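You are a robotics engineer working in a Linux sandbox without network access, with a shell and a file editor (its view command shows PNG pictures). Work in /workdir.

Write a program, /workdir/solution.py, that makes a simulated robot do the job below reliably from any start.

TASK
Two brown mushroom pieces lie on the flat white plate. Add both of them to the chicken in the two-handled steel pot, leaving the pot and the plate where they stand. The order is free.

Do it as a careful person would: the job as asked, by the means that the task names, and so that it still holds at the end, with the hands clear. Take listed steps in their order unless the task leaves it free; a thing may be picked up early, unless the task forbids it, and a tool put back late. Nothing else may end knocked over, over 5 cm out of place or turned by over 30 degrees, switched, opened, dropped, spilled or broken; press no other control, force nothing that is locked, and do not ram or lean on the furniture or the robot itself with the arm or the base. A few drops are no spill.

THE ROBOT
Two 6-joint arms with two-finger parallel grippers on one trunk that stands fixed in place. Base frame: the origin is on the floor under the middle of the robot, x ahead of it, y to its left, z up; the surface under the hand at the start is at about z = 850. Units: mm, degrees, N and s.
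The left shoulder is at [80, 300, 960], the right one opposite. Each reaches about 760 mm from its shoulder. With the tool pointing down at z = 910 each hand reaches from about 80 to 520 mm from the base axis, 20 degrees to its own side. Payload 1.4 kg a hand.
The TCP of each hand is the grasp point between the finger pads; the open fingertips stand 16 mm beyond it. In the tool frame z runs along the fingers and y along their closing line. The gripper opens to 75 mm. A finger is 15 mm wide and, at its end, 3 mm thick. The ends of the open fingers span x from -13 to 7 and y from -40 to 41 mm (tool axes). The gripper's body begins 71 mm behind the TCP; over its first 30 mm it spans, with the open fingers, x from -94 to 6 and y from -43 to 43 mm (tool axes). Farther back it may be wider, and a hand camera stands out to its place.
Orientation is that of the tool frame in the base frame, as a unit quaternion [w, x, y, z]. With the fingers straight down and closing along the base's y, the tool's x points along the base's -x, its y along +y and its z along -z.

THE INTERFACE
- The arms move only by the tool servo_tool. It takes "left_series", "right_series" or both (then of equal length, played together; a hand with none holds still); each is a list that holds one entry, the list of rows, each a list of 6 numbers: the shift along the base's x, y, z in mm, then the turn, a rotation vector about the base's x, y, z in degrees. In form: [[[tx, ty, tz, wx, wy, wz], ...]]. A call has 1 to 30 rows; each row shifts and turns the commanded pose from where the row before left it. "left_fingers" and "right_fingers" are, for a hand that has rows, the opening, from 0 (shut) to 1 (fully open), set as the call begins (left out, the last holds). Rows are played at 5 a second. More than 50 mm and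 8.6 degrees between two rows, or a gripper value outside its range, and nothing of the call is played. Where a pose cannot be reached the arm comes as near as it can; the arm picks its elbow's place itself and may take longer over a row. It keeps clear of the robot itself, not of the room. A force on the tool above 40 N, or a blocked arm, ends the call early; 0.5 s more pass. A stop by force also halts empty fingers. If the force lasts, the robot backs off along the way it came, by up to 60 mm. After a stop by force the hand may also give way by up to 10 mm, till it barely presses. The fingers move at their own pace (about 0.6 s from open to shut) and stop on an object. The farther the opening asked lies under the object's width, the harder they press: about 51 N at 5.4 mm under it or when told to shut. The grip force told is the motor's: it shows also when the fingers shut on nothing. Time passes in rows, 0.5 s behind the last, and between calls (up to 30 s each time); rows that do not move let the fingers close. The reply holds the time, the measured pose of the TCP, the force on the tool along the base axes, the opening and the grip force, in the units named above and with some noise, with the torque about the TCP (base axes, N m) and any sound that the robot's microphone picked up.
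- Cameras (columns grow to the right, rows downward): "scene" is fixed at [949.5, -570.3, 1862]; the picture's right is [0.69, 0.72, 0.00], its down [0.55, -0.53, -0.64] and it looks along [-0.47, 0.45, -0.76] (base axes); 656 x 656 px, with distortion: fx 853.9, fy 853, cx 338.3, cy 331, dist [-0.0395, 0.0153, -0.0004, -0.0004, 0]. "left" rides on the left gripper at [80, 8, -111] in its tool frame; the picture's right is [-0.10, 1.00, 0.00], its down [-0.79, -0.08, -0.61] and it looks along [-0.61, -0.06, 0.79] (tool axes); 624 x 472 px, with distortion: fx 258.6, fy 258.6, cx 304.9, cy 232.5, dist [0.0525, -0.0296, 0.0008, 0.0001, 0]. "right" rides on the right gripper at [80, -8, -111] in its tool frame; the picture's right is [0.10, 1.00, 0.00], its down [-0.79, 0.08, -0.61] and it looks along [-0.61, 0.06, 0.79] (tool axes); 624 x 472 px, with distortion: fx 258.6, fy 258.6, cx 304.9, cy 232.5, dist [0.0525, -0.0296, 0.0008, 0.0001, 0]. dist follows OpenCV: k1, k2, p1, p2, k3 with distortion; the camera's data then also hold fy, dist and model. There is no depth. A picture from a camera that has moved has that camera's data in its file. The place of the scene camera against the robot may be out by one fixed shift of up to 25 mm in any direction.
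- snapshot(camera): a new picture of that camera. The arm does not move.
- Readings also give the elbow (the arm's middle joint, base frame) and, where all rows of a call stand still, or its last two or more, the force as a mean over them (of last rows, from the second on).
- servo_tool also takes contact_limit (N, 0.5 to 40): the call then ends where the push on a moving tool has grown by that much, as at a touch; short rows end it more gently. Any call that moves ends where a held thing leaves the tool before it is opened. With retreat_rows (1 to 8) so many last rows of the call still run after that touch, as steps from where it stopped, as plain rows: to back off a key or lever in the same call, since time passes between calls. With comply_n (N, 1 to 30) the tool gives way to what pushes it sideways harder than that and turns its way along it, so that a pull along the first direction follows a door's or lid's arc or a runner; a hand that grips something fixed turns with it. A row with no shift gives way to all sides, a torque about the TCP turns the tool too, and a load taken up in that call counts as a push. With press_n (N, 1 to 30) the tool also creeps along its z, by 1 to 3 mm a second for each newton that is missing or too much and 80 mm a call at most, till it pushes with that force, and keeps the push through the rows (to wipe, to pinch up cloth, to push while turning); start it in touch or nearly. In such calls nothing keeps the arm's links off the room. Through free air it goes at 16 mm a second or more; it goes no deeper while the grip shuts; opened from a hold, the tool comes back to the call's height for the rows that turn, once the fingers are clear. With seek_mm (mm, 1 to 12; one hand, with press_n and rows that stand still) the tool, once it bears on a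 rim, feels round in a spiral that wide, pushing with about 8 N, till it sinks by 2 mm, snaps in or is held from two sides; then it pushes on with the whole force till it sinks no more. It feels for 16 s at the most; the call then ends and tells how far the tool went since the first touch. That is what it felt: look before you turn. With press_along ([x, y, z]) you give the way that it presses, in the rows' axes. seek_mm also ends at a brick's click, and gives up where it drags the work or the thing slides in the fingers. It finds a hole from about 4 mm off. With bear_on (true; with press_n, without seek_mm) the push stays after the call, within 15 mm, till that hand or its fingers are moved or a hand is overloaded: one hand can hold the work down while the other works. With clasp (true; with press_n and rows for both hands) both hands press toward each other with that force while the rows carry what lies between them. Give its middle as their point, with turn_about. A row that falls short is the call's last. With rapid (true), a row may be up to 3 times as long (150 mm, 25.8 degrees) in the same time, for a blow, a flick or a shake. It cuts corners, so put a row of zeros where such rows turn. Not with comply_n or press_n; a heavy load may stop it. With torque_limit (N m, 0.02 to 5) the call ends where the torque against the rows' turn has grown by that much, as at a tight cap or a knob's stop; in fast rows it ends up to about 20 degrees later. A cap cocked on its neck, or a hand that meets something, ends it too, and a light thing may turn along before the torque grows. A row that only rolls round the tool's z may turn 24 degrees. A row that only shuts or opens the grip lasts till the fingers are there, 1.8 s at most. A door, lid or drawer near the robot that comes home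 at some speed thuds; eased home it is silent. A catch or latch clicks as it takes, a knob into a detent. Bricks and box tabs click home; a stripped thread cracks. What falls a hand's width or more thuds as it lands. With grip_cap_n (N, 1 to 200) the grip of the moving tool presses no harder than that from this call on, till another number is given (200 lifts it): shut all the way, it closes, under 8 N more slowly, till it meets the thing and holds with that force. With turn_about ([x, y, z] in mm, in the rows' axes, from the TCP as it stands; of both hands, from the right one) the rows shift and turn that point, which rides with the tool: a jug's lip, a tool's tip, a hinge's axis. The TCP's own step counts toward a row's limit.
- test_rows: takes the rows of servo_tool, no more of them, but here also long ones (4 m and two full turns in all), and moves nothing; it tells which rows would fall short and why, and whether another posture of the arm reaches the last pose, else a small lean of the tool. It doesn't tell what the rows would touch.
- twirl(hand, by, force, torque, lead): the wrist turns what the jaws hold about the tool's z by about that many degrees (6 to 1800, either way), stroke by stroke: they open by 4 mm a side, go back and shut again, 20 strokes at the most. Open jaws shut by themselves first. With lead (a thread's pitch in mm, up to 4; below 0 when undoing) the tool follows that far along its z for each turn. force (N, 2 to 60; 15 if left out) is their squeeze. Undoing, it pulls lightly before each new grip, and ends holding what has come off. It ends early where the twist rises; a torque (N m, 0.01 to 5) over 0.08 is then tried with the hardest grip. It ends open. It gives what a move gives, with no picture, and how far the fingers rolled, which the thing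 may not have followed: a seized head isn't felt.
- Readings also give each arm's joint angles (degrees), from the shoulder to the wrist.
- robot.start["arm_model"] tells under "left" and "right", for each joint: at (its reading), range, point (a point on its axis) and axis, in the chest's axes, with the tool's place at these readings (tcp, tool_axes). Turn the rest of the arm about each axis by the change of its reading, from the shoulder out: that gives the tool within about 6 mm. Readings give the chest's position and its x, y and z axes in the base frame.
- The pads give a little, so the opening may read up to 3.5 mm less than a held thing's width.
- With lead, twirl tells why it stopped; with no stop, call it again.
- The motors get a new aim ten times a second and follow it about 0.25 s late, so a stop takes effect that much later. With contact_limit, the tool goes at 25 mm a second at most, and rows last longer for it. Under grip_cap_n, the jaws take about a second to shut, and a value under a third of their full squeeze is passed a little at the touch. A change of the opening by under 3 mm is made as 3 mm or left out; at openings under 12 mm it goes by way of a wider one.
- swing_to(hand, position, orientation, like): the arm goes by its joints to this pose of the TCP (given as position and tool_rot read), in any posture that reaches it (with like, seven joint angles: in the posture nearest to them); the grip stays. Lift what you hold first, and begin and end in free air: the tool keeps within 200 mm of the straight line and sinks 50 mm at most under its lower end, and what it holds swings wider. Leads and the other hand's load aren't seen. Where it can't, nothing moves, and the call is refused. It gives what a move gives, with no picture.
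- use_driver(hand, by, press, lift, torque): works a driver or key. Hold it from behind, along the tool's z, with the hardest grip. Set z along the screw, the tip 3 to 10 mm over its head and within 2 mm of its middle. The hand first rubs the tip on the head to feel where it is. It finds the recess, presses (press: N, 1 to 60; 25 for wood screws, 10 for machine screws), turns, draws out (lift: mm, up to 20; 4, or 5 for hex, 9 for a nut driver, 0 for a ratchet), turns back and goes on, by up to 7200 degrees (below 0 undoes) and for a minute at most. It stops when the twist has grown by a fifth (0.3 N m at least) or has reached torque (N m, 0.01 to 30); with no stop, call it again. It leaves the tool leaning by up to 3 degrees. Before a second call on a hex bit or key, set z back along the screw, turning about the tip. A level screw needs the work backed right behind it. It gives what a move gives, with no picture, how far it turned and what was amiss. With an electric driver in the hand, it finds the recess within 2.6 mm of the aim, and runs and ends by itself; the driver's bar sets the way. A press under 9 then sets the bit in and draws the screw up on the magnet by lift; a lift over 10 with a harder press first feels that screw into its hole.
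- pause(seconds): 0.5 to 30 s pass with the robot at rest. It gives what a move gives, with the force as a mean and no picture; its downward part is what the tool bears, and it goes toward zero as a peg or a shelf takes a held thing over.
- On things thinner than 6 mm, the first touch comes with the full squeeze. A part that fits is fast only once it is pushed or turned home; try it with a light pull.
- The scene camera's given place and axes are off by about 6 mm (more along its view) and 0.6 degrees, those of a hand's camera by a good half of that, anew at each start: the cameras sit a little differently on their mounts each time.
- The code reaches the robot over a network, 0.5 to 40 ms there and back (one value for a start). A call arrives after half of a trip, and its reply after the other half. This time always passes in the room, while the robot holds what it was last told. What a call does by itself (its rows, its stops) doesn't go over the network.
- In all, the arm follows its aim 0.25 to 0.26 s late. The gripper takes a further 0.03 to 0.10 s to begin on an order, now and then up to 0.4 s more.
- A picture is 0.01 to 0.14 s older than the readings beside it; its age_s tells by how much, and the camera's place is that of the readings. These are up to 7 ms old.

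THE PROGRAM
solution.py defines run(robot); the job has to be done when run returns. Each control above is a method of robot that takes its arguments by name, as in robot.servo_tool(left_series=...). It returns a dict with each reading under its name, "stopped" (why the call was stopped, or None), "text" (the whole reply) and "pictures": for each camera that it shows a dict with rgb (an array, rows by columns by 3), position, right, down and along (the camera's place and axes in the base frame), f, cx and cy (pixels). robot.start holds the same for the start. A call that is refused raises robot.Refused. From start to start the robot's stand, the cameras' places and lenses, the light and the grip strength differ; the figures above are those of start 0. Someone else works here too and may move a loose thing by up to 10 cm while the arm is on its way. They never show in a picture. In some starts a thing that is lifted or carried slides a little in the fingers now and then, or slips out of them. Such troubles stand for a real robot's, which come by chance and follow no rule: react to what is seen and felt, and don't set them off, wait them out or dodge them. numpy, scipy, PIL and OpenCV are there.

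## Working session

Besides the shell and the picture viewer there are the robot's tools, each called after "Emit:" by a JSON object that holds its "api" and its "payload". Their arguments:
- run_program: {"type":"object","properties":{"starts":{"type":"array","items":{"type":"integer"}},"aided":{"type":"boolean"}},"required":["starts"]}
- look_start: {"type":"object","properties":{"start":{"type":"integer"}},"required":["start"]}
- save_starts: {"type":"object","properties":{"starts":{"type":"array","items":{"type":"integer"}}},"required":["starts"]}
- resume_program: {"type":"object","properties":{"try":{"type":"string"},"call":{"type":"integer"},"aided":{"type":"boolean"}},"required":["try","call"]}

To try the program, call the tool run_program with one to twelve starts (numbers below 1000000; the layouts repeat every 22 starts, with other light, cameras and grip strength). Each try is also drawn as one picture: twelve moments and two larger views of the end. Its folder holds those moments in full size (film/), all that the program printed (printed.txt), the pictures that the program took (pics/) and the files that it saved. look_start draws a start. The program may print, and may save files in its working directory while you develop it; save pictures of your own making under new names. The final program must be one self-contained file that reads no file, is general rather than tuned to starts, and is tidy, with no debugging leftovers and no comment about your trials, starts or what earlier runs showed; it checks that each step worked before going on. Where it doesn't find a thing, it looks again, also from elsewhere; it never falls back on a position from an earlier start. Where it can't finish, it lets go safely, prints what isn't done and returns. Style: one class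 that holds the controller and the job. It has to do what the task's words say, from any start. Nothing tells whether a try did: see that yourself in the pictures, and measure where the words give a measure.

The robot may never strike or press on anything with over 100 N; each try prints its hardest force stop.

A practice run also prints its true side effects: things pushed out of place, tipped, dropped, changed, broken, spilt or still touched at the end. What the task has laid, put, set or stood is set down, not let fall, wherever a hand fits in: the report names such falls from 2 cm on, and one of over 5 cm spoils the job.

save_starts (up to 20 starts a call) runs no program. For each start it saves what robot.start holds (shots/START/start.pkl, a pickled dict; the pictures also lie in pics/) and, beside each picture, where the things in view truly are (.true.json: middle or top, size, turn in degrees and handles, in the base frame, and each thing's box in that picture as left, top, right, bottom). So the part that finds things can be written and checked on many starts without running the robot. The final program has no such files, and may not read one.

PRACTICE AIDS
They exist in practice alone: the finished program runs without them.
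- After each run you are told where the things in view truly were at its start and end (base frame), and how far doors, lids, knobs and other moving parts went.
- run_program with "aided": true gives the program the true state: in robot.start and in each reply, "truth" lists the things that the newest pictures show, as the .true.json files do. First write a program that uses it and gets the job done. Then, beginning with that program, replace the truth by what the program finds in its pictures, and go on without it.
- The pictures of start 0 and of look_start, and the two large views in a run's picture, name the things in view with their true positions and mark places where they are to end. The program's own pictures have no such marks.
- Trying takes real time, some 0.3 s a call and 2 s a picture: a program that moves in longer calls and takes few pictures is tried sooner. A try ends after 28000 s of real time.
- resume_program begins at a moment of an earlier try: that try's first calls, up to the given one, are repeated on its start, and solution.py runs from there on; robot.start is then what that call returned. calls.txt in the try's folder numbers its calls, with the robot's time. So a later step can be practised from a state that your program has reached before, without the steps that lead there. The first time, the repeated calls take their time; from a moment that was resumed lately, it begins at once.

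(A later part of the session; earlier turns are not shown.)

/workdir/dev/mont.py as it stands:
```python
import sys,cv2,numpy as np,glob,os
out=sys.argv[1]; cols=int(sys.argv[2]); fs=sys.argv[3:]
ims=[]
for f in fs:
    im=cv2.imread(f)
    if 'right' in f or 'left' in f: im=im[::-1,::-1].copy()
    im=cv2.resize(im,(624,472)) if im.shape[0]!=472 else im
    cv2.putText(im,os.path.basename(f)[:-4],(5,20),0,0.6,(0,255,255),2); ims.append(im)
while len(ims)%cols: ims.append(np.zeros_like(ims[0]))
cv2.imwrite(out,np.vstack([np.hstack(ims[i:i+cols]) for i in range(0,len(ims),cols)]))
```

View /workdir/runs/020_start10/film.png

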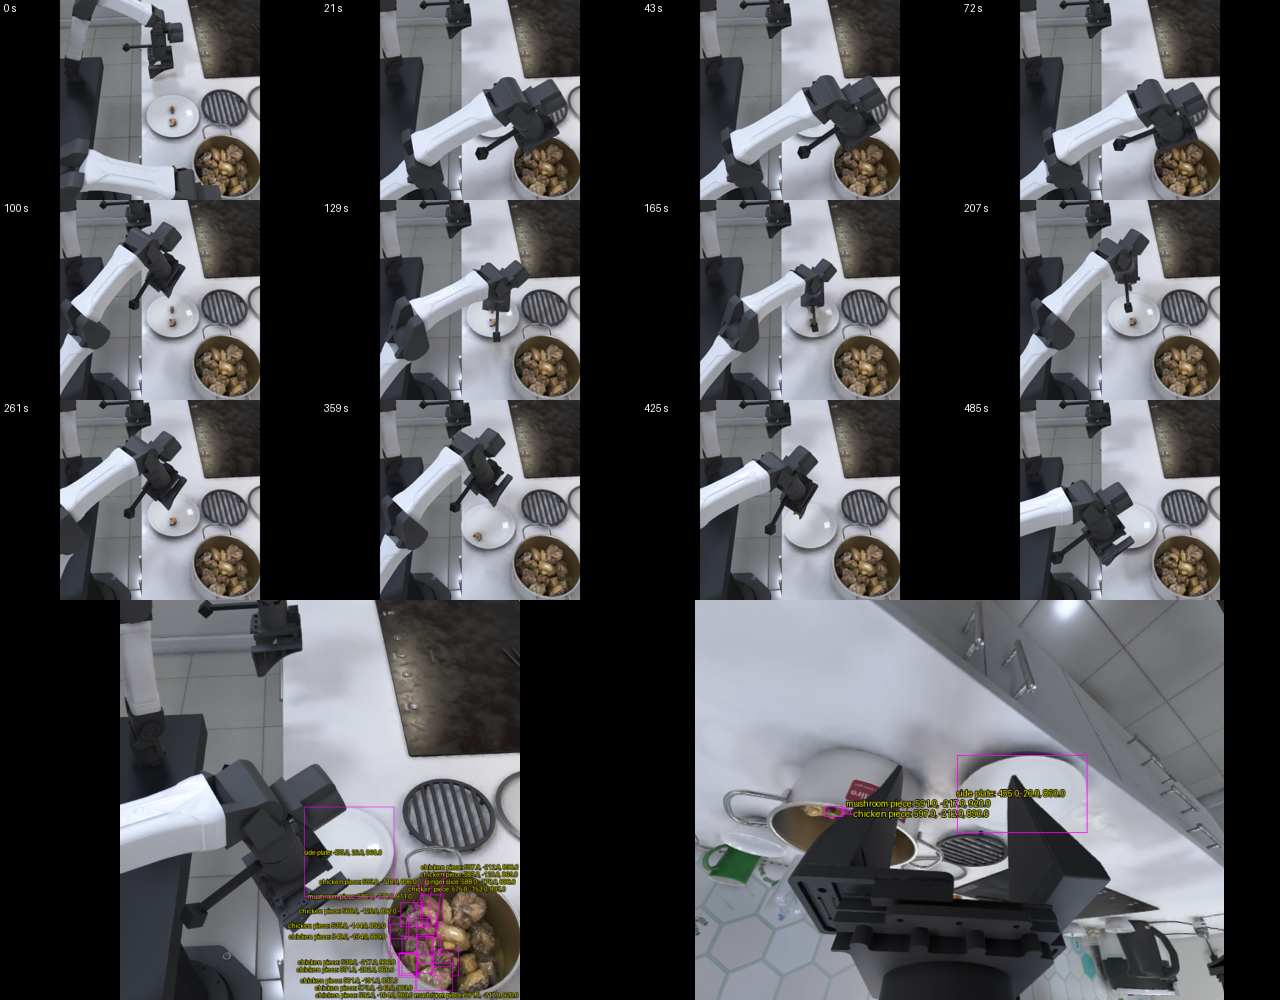

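```bash
cd /workdir && P=runs/020_start10/pics; python3 dev/mont.py /tmp/m.png 3 $(ls $P/*right.png | head -9) && python3 -c "
import cv2; im=cv2.imread('/tmp/m.png'); cv2.imwrite('/tmp/m.png',cv2.resize(im,None,fx=0.75,fy=0.75,interpolation=cv2.INTER_AREA))"; grep -v fingers runs/020_start10/log.txt | sed 's/  */ /g' | cut -c1-140 | awk '/^LOWERED open/{n++} n>=2' | head -60
```

```text
LOWERED open [ 1.2 -2. 7.3] [6.9 3. 8.8] 53.0 0.2
 t287.1 move [478.1 63.4 862.5] [79.4 26. 0.3] miss [0.2 0.3 6.5] [-0.1 -0.1 -0. ] F [2.9 0.8 9.9] w 45.3 0.9
PINCH breadth 30.6 risk 0.8 w 36.9 f 2.1 off [-4. -0.2 6.3]
 t300.2 move [ 479.5 65.9 1001.9] [79.5 25.9 0.6] miss [ -1.5 -1.3 -12.2] [ 3.8 -5.9 -0.9] F [ 1.1 1.4 -1.8] w 33.5 0.1
 t304.1 move [ 446.2 44.5 1011.9] [41.7 27. -0. ] miss [-0.3 1.5 1. ] [-0.3 -0.2 0.2] F [ 0. 0.1 -0.4] w 75.0 0.0
 look 54 err [ 0.9 -0. 3.6] [ 2. 4.4 -4.3] [array([481.2, 74.2])]
 locate [481.2 74.2 863. ] 724 26 37
GRASP [481.2 74.2 863. ] [-0. 30. 0.] area 724 risk 0.8 [-1.5 0.5 -4. ]
 t309.0 move [409.7 74.7 980.2] [-0. 30. 0.] miss [-0.3 -0.7 9.6] [ 0. -0.6 0.3] F [-3.4 -7.5 -2.4] w 58.9 0.0
 look 55 err [ 2.9 -0.1 3.8] [ 2.4 3.2 -4.4] [array([484.8, 66.1])]
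 locate [476. 67.7 871.3] 574 24 37
GRASP [476. 67.7 871.3] [-0. 30. 0.] area 574 risk 0.6 [-1.5 0.5 -4. ]
 t312.6 move [437. 68.2 932.3] [-0. 30. 0.] miss [0.1 2.1 4.9] [ 0.4 -1.3 -0.5] F [-0.6 0.7 1.5] w 51.1 0.0
 look 56 err [3.5 0.2 3.1] [ 2.3 3.3 -4.4] [array([488.2, 61.8]), array([ 629.2, -217.9])]
 locate [473.5 64.3 874.7] 552 25 38
 t315.6 move [457. 64.8 896.7] [-0. 30. 0.] miss [-0.7 -0.7 -2.4] [-0.6 0.5 -0.1] F [-0.9 0.4 0.1] w 51.1 0.0
 look 57 err [3.9 0.5 2.6] [ 2.2 3.4 -4.5] [array([489.5, 60.9])]
 locate [485.2 62. 865.2] 682 28 38
 t318.8 move [482.7 62.5 861.2] [-0. 30. 0.] miss [-3.1 2.5 10.9] [ 0.5 -0. 0.7] F [-4.1 -1.8 4.2] w 50.8 0.1
 t320.4 move [479.6 65. 861.2] [ 0.5 30. 0.5] miss [-0. 0.6 10.2] [ 0.1 -0.3 0. ] F [1.8 3.8 9.2] w 50.8 0.0
LOWERED open [-3.2 3.1 10.2] [1.8 3.8 9.2] 50.8 0.0
 t330.3 move [482.7 62.5 861.2] [-0.4 31.3 2.4] miss [0.9 9.1 9.6] [ 1.2 -1.5 -0.1] F [-0.2 5. 9.9] w 36.3 0.1
 t332.0 move [482.7 62.5 861.2] [-1.2 32.9 3.6] miss [0.7 8.2 9.3] [ 1. -0.9 0.5] F [-3. 3.9 12.1] w 36.0 0.1
 t333.8 move [482.7 62.5 861.2] [-1.4 33.9 4.6] miss [0.8 7.8 9.6] [ 1.1 -0.9 0.4] F [-3.8 5.8 13.8] w 36.0 0.0
 t335.5 move [482.7 62.5 861.2] [-1.8 35. 5.6] miss [0.2 7.2 9.1] [ 1.4 -0.8 0.4] F [-6.2 3.7 15.4] w 36.0 0.1
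 t337.1 move [482.7 62.5 861.2] [-2.5 36.1 7. ] miss [0.4 6.6 9.1] [ 1. -0.7 0.3] F [-9.8 2. 18.5] w 36.0 0.0
 t342.0 move [482.7 62.5 861.2] [-4.1 38.8 8.2] miss [12.3 4.3 9.9] [ 1.1 -2.2 -0.3] F [-5. 1.5 18.2] w 33.2 0.1
 t343.8 move [482.7 62.5 861.2] [-5.4 41.2 9.2] miss [10.9 4.6 10.1] [ 1.2 -2.6 -0.7] F [-4.9 1.5 18.7] w 33.2 0.0
 t345.5 move [482.7 62.5 861.2] [-7.4 44. 10.3] miss [26.5 -3.6 10.2] [ 1.1 -4.6 -3.4] F [-2.3 -2. 16.2] w 33.2 0.1
 t347.7 move [482.7 62.5 861.2] [-12.5 48.7 11.3] miss [12.8 9.6 9.5] [ 2.3 -2.5 -0.9] F [ 2.2 1.9 17.2] w 33.2 0.0
 t349.6 move [482.7 62.5 861.2] [-16.5 51.5 13.6] miss [6.9 8.9 9.4] [ 2.1 -1.9 -0.1] F [ 1.2 0.9 18.1] w 33.2 0.0
 t352.2 move [ 489.6 71.4 1002. ] [-19.6 53.8 15.7] miss [ -77.3 -65.9 -126.7] [-14.6 21.2 3.3] F [ 2.2 1.1 -2.9] w 33.5 0.8
 t355.6 move [ 408.7 7.2 1002. ] [-0.4 30.7 1. ] miss [-4.8 -6.9 2.9] [-0.9 1.1 0.1] F [-3.7 -4.2 -2.7] w 75.0 0.0
 t358.6 move [ 446.2 44.5 1012. ] [41.7 27. -0. ] miss [-1.2 1.3 -0.3] [-0.1 -0.3 -0.2] F [-5.7 -5.2 -3.9] w 75.0 0.1
 look 58 err [-0.1 1.1 2.8] [ 1.8 4.2 -4.4] []
 t361.4 move [ 493.2 -74.2 1012. ] [27.5 27. 0. ] miss [ 1.6 1.5 -7.1] [-0.6 0.8 0.3] F [-2. -0.6 -1.5] w 75.0 0.0
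 look 59 err [-3.9 3.5 0.8] [ 2.4 4.5 -4. ] [array([ 595.6, -110.9])]
 t364.1 move [ 473.6 -149.5 1012.6] [20. 27. 0.] miss [-0.1 -0.1 1.6] [0.2 0.1 0.1] F [2.7 1.1 1. ] w 75.0 0.1
 look 60 err [-6.2 1.6 2. ] [ 2.6 4.3 -4.3] [array([415.3, 9.8])]
 locate [415.3 9.8 863. ] 643 23 36
GRASP [415.3 9.8 863. ] [50. 30. -0.] area 643 risk 0.8 [-1. -1.1 -4. ]
 t368.5 move [369.3 -44.9 980.2] [50. 30. -0.] miss [ 0.8 -2.2 1.8] [ 0.3 -0.2 -0.4] F [3.4 3. 1.6] w 56.1 0.0
 look 61 err [1.9 1.3 5.3] [ 1.1 5. -4. ] [array([424.1, 15. ]), array([683.3, -98.1])]
 locate [424.1 15. 863. ] 732 24 37
GRASP [424.1 15. 863. ] [50. 30. -0.] area 732 risk 0.8 [-0.6 -0.1 -4. ]
 t371.9 move [399.4 -13.8 924. ] [50. 30. -0.] miss [0.4 0.4 9.5] [ 0.5 -0.8 0.4] F [-0.4 -0.8 1.3] w 56.1 0.1
 look 62 err [3.7 2.1 5.1] [ 1. 5. -3.9] [array([425.6, 16.5])]
 locate [424.3 14.9 863.9] 708 25 39
 t375.0 move [414.1 3.3 885.9] [50. 30. -0.] miss [-0.9 0.2 -1.2] [0.4 0.1 0.1] F [-1.1 -1.3 1.9] w 56.1 0.1
 look 63 err [5. 2.4 4.2] [ 0.8 4.9 -3.9] [array([428.9, 18.9])]
 locate [422.8 11.4 867.9] 674 25 41
 t377.7 move [422.3 11.2 863.9] [50. 30. -0.] miss [-3.9 -3.3 8.1] [-0.3 0.4 0. ] F [-6. -6. 3.9] w 56.1 0.0
 t379.2 move [418.4 7.9 863.9] [50. 29.5 0.1] miss [0. 0.2 7.7] [0. 0. 0.] F [-3.6 -4.5 9.6] w 56.1 0.0
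LOWERED open [-3.9 -3.1 7.7] [-3.6 -4.5 9.6] 56.1 0.0
 t405.1 move [422.3 11.2 863.9] [50. 31.4 0.8] miss [-0.6 5.2 7.5] [ 0.6 -0.1 -0.2] F [-2.5 0. 12.3] w 38.4 0.3
 t412.1 move [422.3 11.2 863.9] [49.8 32.5 0.8] miss [1.7 5.6 7.1] [ 1.1 -0.5 0.1] F [-2.4 -0.5 15.1] w 37.2 0.3
PINCH breadth 33.6 risk 0.9 w 31.9 f 1.5 off [2.4 6.2 7.4]
 t421.1 move [424.7 17.5 921.3] [50. 33.9 1. ] miss [ -6.6 -16.9 -42.2] [-4.4 2.8 -0.5] F [ 0.3 0.3 -2.7] w 28.8 1.9
POT [ 621.2 -173.2 950.5] 102.8 unseen 0.39
SPOT [ 587.8 -133.3 916.3] [-33.4 40. -34.3] [55. 34. 0.] overhang 10.4 w 28.8
```

View /tmp/m.png

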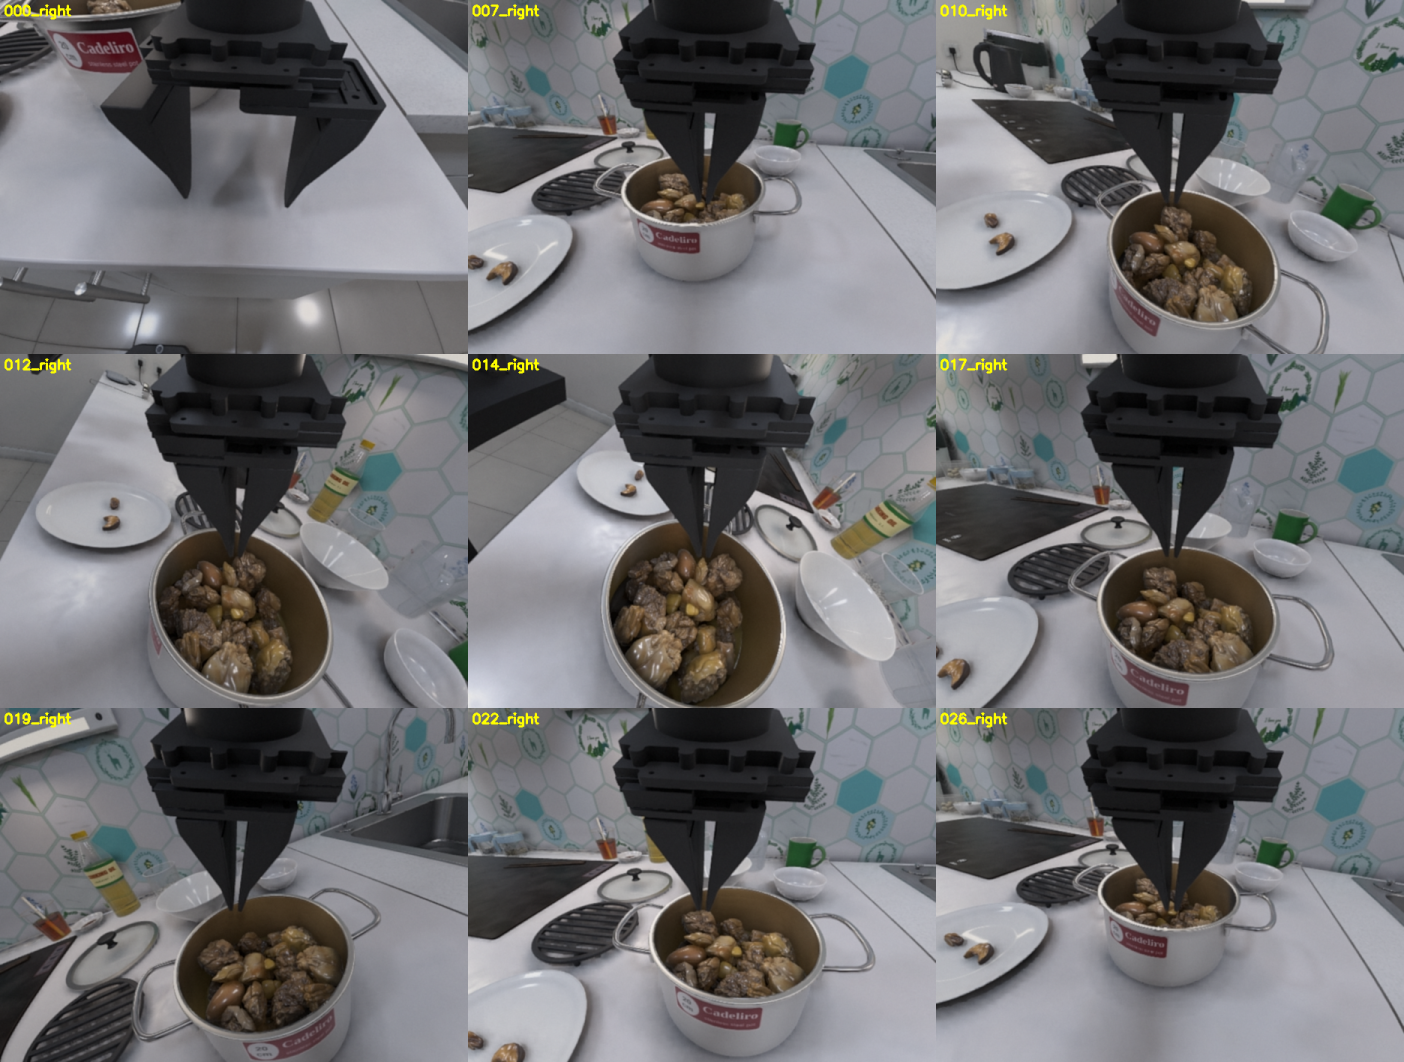

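```bash
cd /workdir; cat -n dev/job.py | sed -n 1,420p
```

```text
     1	"""Adds the two mushroom pieces on the plate to the chicken in the steel pot."""
     2	from types import SimpleNamespace
     3	
     4	import cv2
     5	import numpy as np
     6	from scipy import ndimage
     7	from scipy.optimize import least_squares
     8	from scipy.spatial.transform import Rotation
     9	
    10	UP = np.array([0.0, 0.0, 1.0])
    11	
    12	
    13	def unit(v):
    14	    return v / np.linalg.norm(v, axis=-1, keepdims=True)
    15	
    16	
    17	def level_gap(a, b):
    18	    return np.linalg.norm((a - b)[..., :2], axis=-1)
    19	
    20	
    21	def matrix(rotvec):
    22	    return cv2.Rodrigues(np.asarray(rotvec, float))[0]
    23	
    24	
    25	def rotvec(turn):
    26	    return Rotation.from_matrix(turn).as_rotvec()
    27	
    28	
    29	def heading(yaw):
    30	    return np.array([np.cos(np.radians(yaw)), np.sin(np.radians(yaw)), 0.0])
    31	
    32	
    33	def attitude(yaw, tilt, roll=0.0):
    34	    """Tool axes: fingers down, swung forward by tilt towards yaw, rolled about themselves."""
    35	    return Rotation.from_euler("ZYZ", [yaw, -tilt, roll], degrees=True).as_matrix() @ np.diag([-1.0, 1, -1])
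    36	
    37	
    38	def disc(radius):
    39	    y, x = np.mgrid[-radius:radius + 1, -radius:radius + 1]
    40	    return (x * x + y * y <= radius * radius + 1).astype(np.uint8)
    41	
    42	
    43	class MushroomJob:
    44	    """Poses are those of the right hand's fingertips, in mm in the base frame; a turn holds the tool's axes."""
    45	
    46	    PIECES = 2
    47	    ATTEMPTS = 12
    48	    COUNTER = 850.0
    49	    LYING = COUNTER + 13                    # height of the middle of a piece that lies about
    50	    RIM = COUNTER + 100                     # first guess at the height of the pot's rim
    51	    FULL_OPENING = 75.0
    52	    TOUCH_N, HOLD_N = 0.5, 1.6              # grip forces: a piece is felt, a piece is held; it dents at 7 N
    53	    NOTCH = 2.1                             # asking for this change of the opening gives the smallest step, 3 mm
    54	    TIP = np.array([6.5, 0.0, 15.0])        # the fingers' lowest corner, from the TCP in tool axes
    55	    PAD = 13.0                              # width of a finger's end
    56	    YAWS, SHIFTS = np.arange(-180, 180, 5), np.arange(-24, 25)
    57	    JOINTS = [0, 1, 3, 4, 5, 6]
    58	    CELL = 2.0                              # mm a cell of the heap's height map
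    59	    APPROACH = 140, 75, 30                  # places to look from, back along the fingers from the grasp
    60	    SURVEY = ((110, 0, 27, 25), (80, -15, 29, 50), (70, -15, 29, 75),  # behind and beside the pot, tilt, roll
    61	              (100, 10, 29, 0), (80, 15, 29, -40), (110, 30, 29, -10))
    62	
    63	    def __init__(self, robot):
    64	        self.robot = robot
    65	        self.state = robot.start
    66	        self.sift = cv2.SIFT_create(1200, contrastThreshold=0.02)
    67	        self.views, self.pairs = [], []
    68	        self.untouched_since = 0
    69	        self.error = np.zeros(6)
    70	        self.pot = self.plate = self.held = None
    71	        self.stirred = True
    72	        self.added = 0
    73	        self.load_arm()
    74	        self.calibrate_camera()
    75	
    76	    # ---- the job
    77	
    78	    def run(self):
    79	        self.make_room()
    80	        trouble = None
    81	        for _ in range(self.ATTEMPTS):
    82	            try:
    83	                if self.finished():
    84	                    trouble = None
    85	                    break
    86	            except (RuntimeError, self.robot.Refused) as setback:
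    87	                trouble = setback
    88	                print(f"Setback: {setback}")
    89	                self.back_off()
    90	        if self.held:
    91	            self.put_back()
    92	        self.clear_hand()
    93	        if trouble or self.added < self.PIECES:
    94	            print(f"Not done: {min(self.added, self.PIECES)} of {self.PIECES} pieces seen to be in the pot; "
    95	                  f"{trouble or 'no other piece was found outside it'}.")
    96	        else:
    97	            print("Both mushroom pieces are in the pot.")
    98	
    99	    def finished(self):
   100	        """Adds the next piece to the pot, or tells that none is left outside."""
   101	        if self.stirred:
   102	            self.survey_pot()
   103	        if not self.held:
   104	            pieces = self.find_pieces()
   105	            if not pieces:
   106	                return True
   107	            self.pick(pieces)
   108	        self.set_down()
   109	        return False
   110	
   111	    def make_room(self):
   112	        self.state = self.robot.servo_tool(left_series=[[[-10, 10, 20, 0, 0, 0]] * 6 + [[-5, 15, 0, 0, 0, 0]] * 4])
   113	        self.back_off()
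   114	
   115	    def places(self, hints):
   116	        """Where to look: at the hints, then all round the shoulder."""
   117	        yield from hints
   118	        for yaw in (20, 50, -10, 75):
   119	            yield self.pivots[0] + 520 * heading(yaw)
   120	
   121	    def look_at(self, place):
   122	        yaw = self.bearing(place)
   123	        tip = self.pivots[0] + np.clip(level_gap(place, self.pivots[0]) - 80, 250, 520) * heading(yaw)
   124	        self.travel(np.r_[tip[:2], self.safe_height() + 25], attitude(yaw, 27))
   125	        return self.look()
   126	
   127	    def find_pot(self):
   128	        """The middle of the pot's rim, roughly."""
   129	        if self.pot and self.pot_in_place(self.look()):
   130	            return self.pot.centre
   131	        rim = self.find_rim(self.look_from_outside())
   132	        for place in self.places([rim.centre] if rim else []):
   133	            if rim := self.find_rim(self.look_at(place - 70 * heading(self.bearing(place)))):
   134	                return rim.centre
   135	        raise RuntimeError("the pot is nowhere to be seen")
   136	
   137	    def survey_pot(self):
   138	        """Measures the rim and the heap of food, and counts a piece as added where the heap has grown."""
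   139	        if not self.held:
   140	            self.set_fingers(4)
   141	        centre, views = self.find_pot(), []
   142	        yaw = self.bearing(centre)
   143	        for back, side, tilt, roll in self.SURVEY:
   144	            tip = centre - back * heading(yaw) + side * heading(yaw + 90) + 95 * UP
   145	            self.travel(tip, attitude(yaw, tilt, roll))
   146	            views.append(self.look())
   147	        pot = SimpleNamespace(views=views, rims=[rim for rim in map(self.find_rim, views) if rim])
   148	        if len(pot.rims) < 3 or self.fit_rim(pot) > 2.0:
   149	            raise RuntimeError("the pictures of the pot's rim disagree")
   150	        before, self.pot, self.stirred = self.pot, pot, False
   151	        if before and not self.held and self.growth(before, pot) > 5.0:
   152	            self.added += 1
   153	
   154	    def find_pieces(self):
   155	        """The pieces outside the pot, the nearest first; looks further afield while one is missing."""
   156	        self.set_fingers(self.FULL_OPENING)
   157	        hints = [seen.point for view in self.views[self.untouched_since:] for seen in self.loose(view)][-1:]
   158	        if self.plate is not None:
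   159	            hints += [self.plate, (self.plate + self.pot.centre) / 2]
   160	        for place in hints:
   161	            if found := self.loose(self.look_at(place)):
   162	                return self.take_note(found)
   163	        hints = [seen.point for seen in self.loose(self.look_from_outside())]
   164	        for place in self.places(hints) if self.added < self.PIECES else hints:
   165	            if found := self.loose(self.look_at(place)):
   166	                return self.take_note(found)
   167	        return []
   168	
   169	    def take_note(self, sightings):
   170	        pieces = sorted(map(self.locate, sightings), key=lambda piece: level_gap(piece.centre, self.pivots[0]))
   171	        if self.plate is None:
   172	            self.plate = np.mean([piece.centre for piece in pieces], 0)
   173	        return pieces
   174	
   175	    def pick(self, pieces):
   176	        """Closes in on a piece from picture to picture; after the first, the grasp is chosen anew."""
   177	        piece, turn = self.plan_grasp(pieces, pieces)
   178	        others = [other for other in pieces if other is not piece]
   179	        for back in self.APPROACH:
   180	            grip = self.grip(piece, turn)
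   181	            self.set_fingers(grip.breadth + 22)
   182	            self.travel(grip.tip - back * turn[:, 2], turn)
   183	            piece = self.follow(piece, self.look())
   184	            if back == self.APPROACH[0]:
   185	                piece, turn = self.plan_grasp([piece], others, turn)
   186	        self.untouched_since = len(self.views)
   187	        grip = self.grip(piece, turn)
   188	        self.lower(grip.tip, turn)
   189	        self.pinch(grip)
   190	        tip, turn = self.pose()
   191	        self.held = SimpleNamespace(tip=tip, turn=turn, overhang=max(0.0, tip[2] - piece.centre[2] + 7))
   192	        self.move(tip + 50 * UP, turn, pace=12.0)
   193	
   194	    def pinch(self, grip):
   195	        """Closes by the smallest steps; near the piece, 4 mm back before two steps make a gain of only 2 mm."""
   196	        force = 0.0
   197	        while force < self.HOLD_N:
   198	            if self.opening() < 10:
   199	                raise RuntimeError("the fingers close on nothing")
   200	            if force > self.TOUCH_N or self.opening() < grip.breadth + 4:
   201	                self.set_fingers(self.opening() + 4)
   202	                self.settle(grip.tip)
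   203	                self.set_fingers(self.opening() - self.NOTCH)
   204	            self.set_fingers(self.opening() - self.NOTCH)
   205	            force = self.grip_force()
   206	
   207	    def set_down(self):
   208	        spot, turn = self.plan_set_down()
   209	        self.travel(np.r_[(self.pot.centre + spot)[:2], self.safe_height()], turn)
   210	        self.stirred = True
   211	        if not self.pot_in_place(self.look()):
   212	            raise RuntimeError("the pot is no longer where it was")
   213	        self.move(self.pot.centre + spot + 28 * UP, turn, pace=15.0)
   214	        self.look()
   215	        self.lower(self.pot.centre + spot, turn)
   216	        self.let_go()
   217	
   218	    def let_go(self):
   219	        for _ in range(3):
   220	            self.set_fingers(self.opening() + 4)
   221	        if self.grip_force() > self.TOUCH_N:
   222	            raise RuntimeError("the piece has stayed between the fingers")
   223	        self.held = None
   224	        self.rise()
   225	
   226	    def put_back(self):
   227	        try:
   228	            self.travel(self.held.tip + 25 * UP, self.held.turn)
   229	            self.lower(self.held.tip, self.held.turn)
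   230	            self.let_go()
   231	        except (RuntimeError, self.robot.Refused) as setback:
   232	            print(f"The piece could not be put back: {setback}")
   233	
   234	    def back_off(self):
   235	        try:
   236	            self.rise()
   237	        except (RuntimeError, self.robot.Refused) as setback:
   238	            print(f"The hand could not rise freely: {setback}")
   239	
   240	    def clear_hand(self):
   241	        yaw = self.bearing(self.pose()[0])
   242	        try:
   243	            self.travel(self.pivots[0] + 330 * heading(yaw) + 70 * UP, attitude(yaw, 15))
   244	            self.set_fingers(self.FULL_OPENING)
   245	        except (RuntimeError, self.robot.Refused) as setback:
   246	            print(f"The hand could not draw back: {setback}")
   247	
   248	    # ---- planning
   249	
   250	    def rate_grips(self, footprint):
   251	        """By the hand's heading and its shift along that: how far a piece could slither as the pads close on it."""
   252	        ahead, across = (footprint @ np.array([heading(yaw + extra) for yaw in self.YAWS]).T for extra in (0, 90))
   253	        between = np.abs(ahead[..., None] - self.SHIFTS) < self.PAD / 2
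   254	        left, right = (np.where(between, side * across[..., None], -99).max(0) for side in (1, -1))
   255	        edges = "wrap", "nearest"
   256	        width = ndimage.gaussian_filter(np.maximum(left + right, 0), 0.8, mode=edges)
   257	        turn, slide = np.mgrid[-5:6, -6:7]
   258	        least = ndimage.grey_erosion(width, structure=-0.2 * np.hypot(1.8 * turn, 2 * slide), mode="wrap")
   259	        risk = ndimage.gaussian_filter(width - least + np.maximum(10 - width, 0), (1.2, 2.5), mode=edges)
   260	        return SimpleNamespace(risk=risk + 0.04 * np.abs(self.SHIFTS), middle=(left - right) / 2)
   261	
   262	    def grip(self, piece, turn):
   263	        """Where the fingertips go to take a piece with this turn, the breadth that they must clear, and the risk."""
   264	        across = turn[:, 1]
   265	        ahead = np.cross(across, UP)
   266	        row = np.argmax([heading(yaw) @ ahead for yaw in self.YAWS])
   267	        column = piece.grips.risk[row].argmin()
   268	        middle = piece.grips.middle[row, column]
   269	        return SimpleNamespace(tip=piece.centre + (self.SHIFTS[column] - 2.5) * ahead + middle * across - 4.0 * UP,
   270	                               breadth=2 * np.abs(piece.footprint @ across - middle).max(),
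   271	                               risk=piece.grips.risk[row, column])
   272	
   273	    def hand_points(self, tip, turn, opening):
   274	        """Points on the outside of the fingers, the gripper's body and the camera."""
   275	        half = opening / 2
   276	        sides = ((0, half + 3, -6), (-12, half + 3, -6), (0, half + 13, -35), (-30, half + 13, -35), (0, half + 28, -75),
   277	                 (-55, half + 28, -75), (0, 45, -90), (-50, 45, -90), (-100, 45, -90), (-100, 0, -90), (0, 0, -90))
   278	        points = [(x, side * y, z) for x, y, z in sides for side in (-1, 1)]
   279	        points += [self.mount + 15 * side * axis for axis in np.eye(3) for side in (-1, 1)]
   280	        points += [self.mount * (share, share, 1) for share in (0.25, 0.5, 0.75)]
   281	        return tip + np.array(points) @ turn.T
   282	
   283	    def crowding(self, points):
   284	        """A cost for hand points near the pot's wall or where its handles may be; endless if they would touch."""
   285	        out, above = level_gap(points, self.pot.centre) - self.pot.radius - 3, points[..., 2] - self.pot.centre[2]
   286	        wall = np.hypot(out, np.maximum(above, 0)).min()
   287	        handles = np.hypot(np.maximum(np.abs(out - 28) - 28, 0), np.maximum(np.abs(above + 3) - 6, 0)).min()
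   288	        return np.inf if wall < 10 else max(0, 22 - wall) + max(0, 12 - handles)
   289	
   290	    def best_turn(self, tip, cost):
   291	        """The cheapest turn with which the arm reaches a point, and its cost; endless if there is none."""
   292	        bearing = self.bearing(tip)
   293	        options = sorted((cost(attitude(yaw, tilt), yaw - bearing, tilt), yaw, tilt)
   294	                         for yaw in self.YAWS if abs(yaw - bearing) < 72 for tilt in range(14, 47, 4))
   295	        turns = ((attitude(yaw, tilt), price) for price, yaw, tilt in options if price < np.inf)
   296	        return next((option for option in turns if self.reaches(tip, option[0])), (None, np.inf))
   297	
   298	    def plan_grasp(self, pieces, neighbours, present=None):
   299	        """The piece and the turn that give the safest grip, with room for the hand all the way down."""
   300	        plans = []
   301	        for piece in pieces:
   302	            def cost(turn, swerve, tilt):
   303	                grip = self.grip(piece, turn)
   304	                hand = self.hand_points(grip.tip, turn, grip.breadth + 22)
   305	                way = hand - np.arange(0, self.APPROACH[0], 15)[:, None, None] * turn[:, 2]
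   306	                jostle = sum(max(0, 8 - np.linalg.norm(hand[:, None] - other.centre - other.footprint, axis=2).min())
   307	                             for other in neighbours if other is not piece)
   308	                change = 0 if present is None else np.linalg.norm(rotvec(turn @ present.T))
   309	                return 5 * grip.risk + 0.1 * abs(tilt - 30) + 0.02 * abs(swerve) + self.crowding(way) + jostle + change
   310	
   311	            plans.append((piece, *self.best_turn(piece.centre, cost)))
   312	        piece, turn, _ = min(plans, key=lambda plan: plan[2])
   313	        if turn is None:
   314	            raise RuntimeError("the piece lies where the hand cannot take it")
   315	        return piece, turn
   316	
   317	    def plan_set_down(self):
   318	        """The spot, from the rim's middle, where a piece can tumble least, and the turn that gets there."""
   319	        heap = self.map_heap(self.pot)
   320	        y, x = np.mgrid[-10:11, -10:11] * self.CELL
   321	        touch = ndimage.grey_dilation(heap.heights, structure=-(x * x + y * y) / 100, footprint=disc(10))
   322	        rest = ndimage.grey_erosion(ndimage.grey_dilation(heap.heights, footprint=disc(3)), footprint=disc(11))
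   323	        out, beyond = np.linalg.norm(heap.cells, axis=-1), heap.cells @ heading(self.bearing(self.pot.centre))[:2]
   324	        costs = ndimage.gaussian_filter(touch - rest + 10.0 * heap.unseen, 1.5) + 0.05 * out + 0.2 * np.maximum(beyond, 0)
   325	        costs[out > self.pot.radius - 45] = np.inf
   326	        held_tilt = np.degrees(np.arccos(-self.held.turn[2, 2]))
   327	        while costs.min() < np.inf:
   328	            cell = np.unravel_index(costs.argmin(), costs.shape)
   329	            spot = np.r_[heap.cells[cell], touch[cell] + self.held.overhang + 1]
   330	
   331	            def cost(turn, swerve, tilt):
   332	                hand = self.hand_points(self.pot.centre + spot, turn, self.opening() + 12)
   333	                return 0.2 * abs(tilt - held_tilt) + 0.1 * abs(swerve) + self.crowding(hand)
   334	
   335	            turn, _ = self.best_turn(self.pot.centre + spot, cost)
   336	            if turn is not None:
   337	                return spot - 2.5 * np.cross(turn[:, 1], UP), turn
   338	            costs[level_gap(heap.cells, spot[:2]) < 15] = np.inf
   339	        raise RuntimeError("the hand reaches no place in the pot")
   340	
   341	    # ---- arm model
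   342	
   343	    def load_arm(self):
   344	        model, chest = self.state["arm_model"]["right"], np.array(self.state["chest position"])
   345	        self.zero = np.radians(model["at"])[self.JOINTS]
   346	        self.limits = np.radians(model["range"])[self.JOINTS] + np.radians([4.0, -4.0])
   347	        self.limits[2, 0] += np.radians(14.0)
   348	        self.pivots = np.array(model["point"])[self.JOINTS] + chest
   349	        self.hinges = unit(np.array(model["axis"])[self.JOINTS])
   350	        self.zero_turn = Rotation.from_matrix(np.transpose(model["tool_axes"])).as_matrix()
   351	        self.zero_tip = model["tcp"] + chest + self.zero_turn @ self.TIP
   352	
   353	    def forward(self, joints):
   354	        turn, shift, pivots, hinges = np.eye(3), np.zeros(3), [], []
   355	        for pivot, hinge, angle in zip(self.pivots, self.hinges, joints - self.zero):
   356	            pivots.append(turn @ pivot + shift)
   357	            hinges.append(turn @ hinge)
   358	            turn = turn @ matrix(hinge * angle)
   359	            shift = pivots[-1] - turn @ pivot
   360	        tip = turn @ self.zero_tip + shift
   361	        jacobian = np.vstack([np.cross(hinges, tip - np.array(pivots)).T, np.transpose(hinges)])
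   362	        return tip, turn @ self.zero_turn, jacobian
   363	
   364	    def solve(self, tip, turn, joints):
   365	        """Joint angles nearest to a pose as read, and how far they miss it."""
   366	        weight = np.array([1, 1, 1, 60, 60, 60.0])
   367	
   368	        def miss(joints):
   369	            here, axes, _ = self.forward(joints)
   370	            return weight * np.r_[here - tip, rotvec(axes @ turn.T)]
   371	
   372	        fit = least_squares(miss, np.clip(joints, *(self.limits + [1e-3, -1e-3]).T),
   373	                            lambda joints: weight[:, None] * self.forward(joints)[2],
   374	                            self.limits.T, ftol=1e-4, xtol=1e-5, max_nfev=40)
   375	        return fit.x, np.linalg.norm(fit.fun)
   376	
   377	    def reaches(self, tip, turn):
   378	        return self.solve(*self.as_read(tip, turn), self.zero)[1] < 0.3
   379	
   380	    def bearing(self, point):
   381	        return np.degrees(np.arctan2(*(point - self.pivots[0])[1::-1]))
   382	
   383	    # ---- motion
   384	
   385	    def read_pose(self):
   386	        turn = Rotation.from_quat(np.roll(self.state["right_tool_rot"], -1)).as_matrix()
   387	        return self.state["right_position"] + turn @ self.TIP, turn
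   388	
   389	    def pose(self):
   390	        tip, turn = self.read_pose()
   391	        return tip + self.error[:3], matrix(self.error[3:]) @ turn
   392	
   393	    def as_read(self, tip, turn):
   394	        return tip - self.error[:3], matrix(-self.error[3:]) @ turn
   395	
   396	    def opening(self):
   397	        return self.state["right_gripper_width"]
   398	
   399	    def set_fingers(self, opening):
   400	        self.state = self.robot.servo_tool(right_series=[[[0] * 6]], right_fingers=min(1.0, opening / self.FULL_OPENING))
   401	
   402	    def grip_force(self):
   403	        """The squeeze; a mean of three readings where one leaves doubt."""
   404	        readings = [self.state["right_finger_force"]]
   405	        while len(readings) < 3 and 0.2 < readings[0] < 2.5:
   406	            self.state = self.robot.pause(seconds=0.5)
   407	            readings.append(self.state["right_finger_force"])
   408	        return np.mean(readings)
   409	
   410	    def still_held(self):
   411	        """Feels for the piece, and follows it up by one step where the grip has gone slack."""
   412	        if self.grip_force() > self.TOUCH_N:
   413	            return True
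   414	        self.set_fingers(self.opening() - self.NOTCH)
   415	        return self.grip_force() > self.TOUCH_N
   416	
   417	    def play(self, rows):
   418	        self.state = self.robot.servo_tool(right_series=[np.asarray(rows, float).tolist()])
   419	        stopped = self.state["stopped"]
   420	        if self.held and not self.still_held():
```

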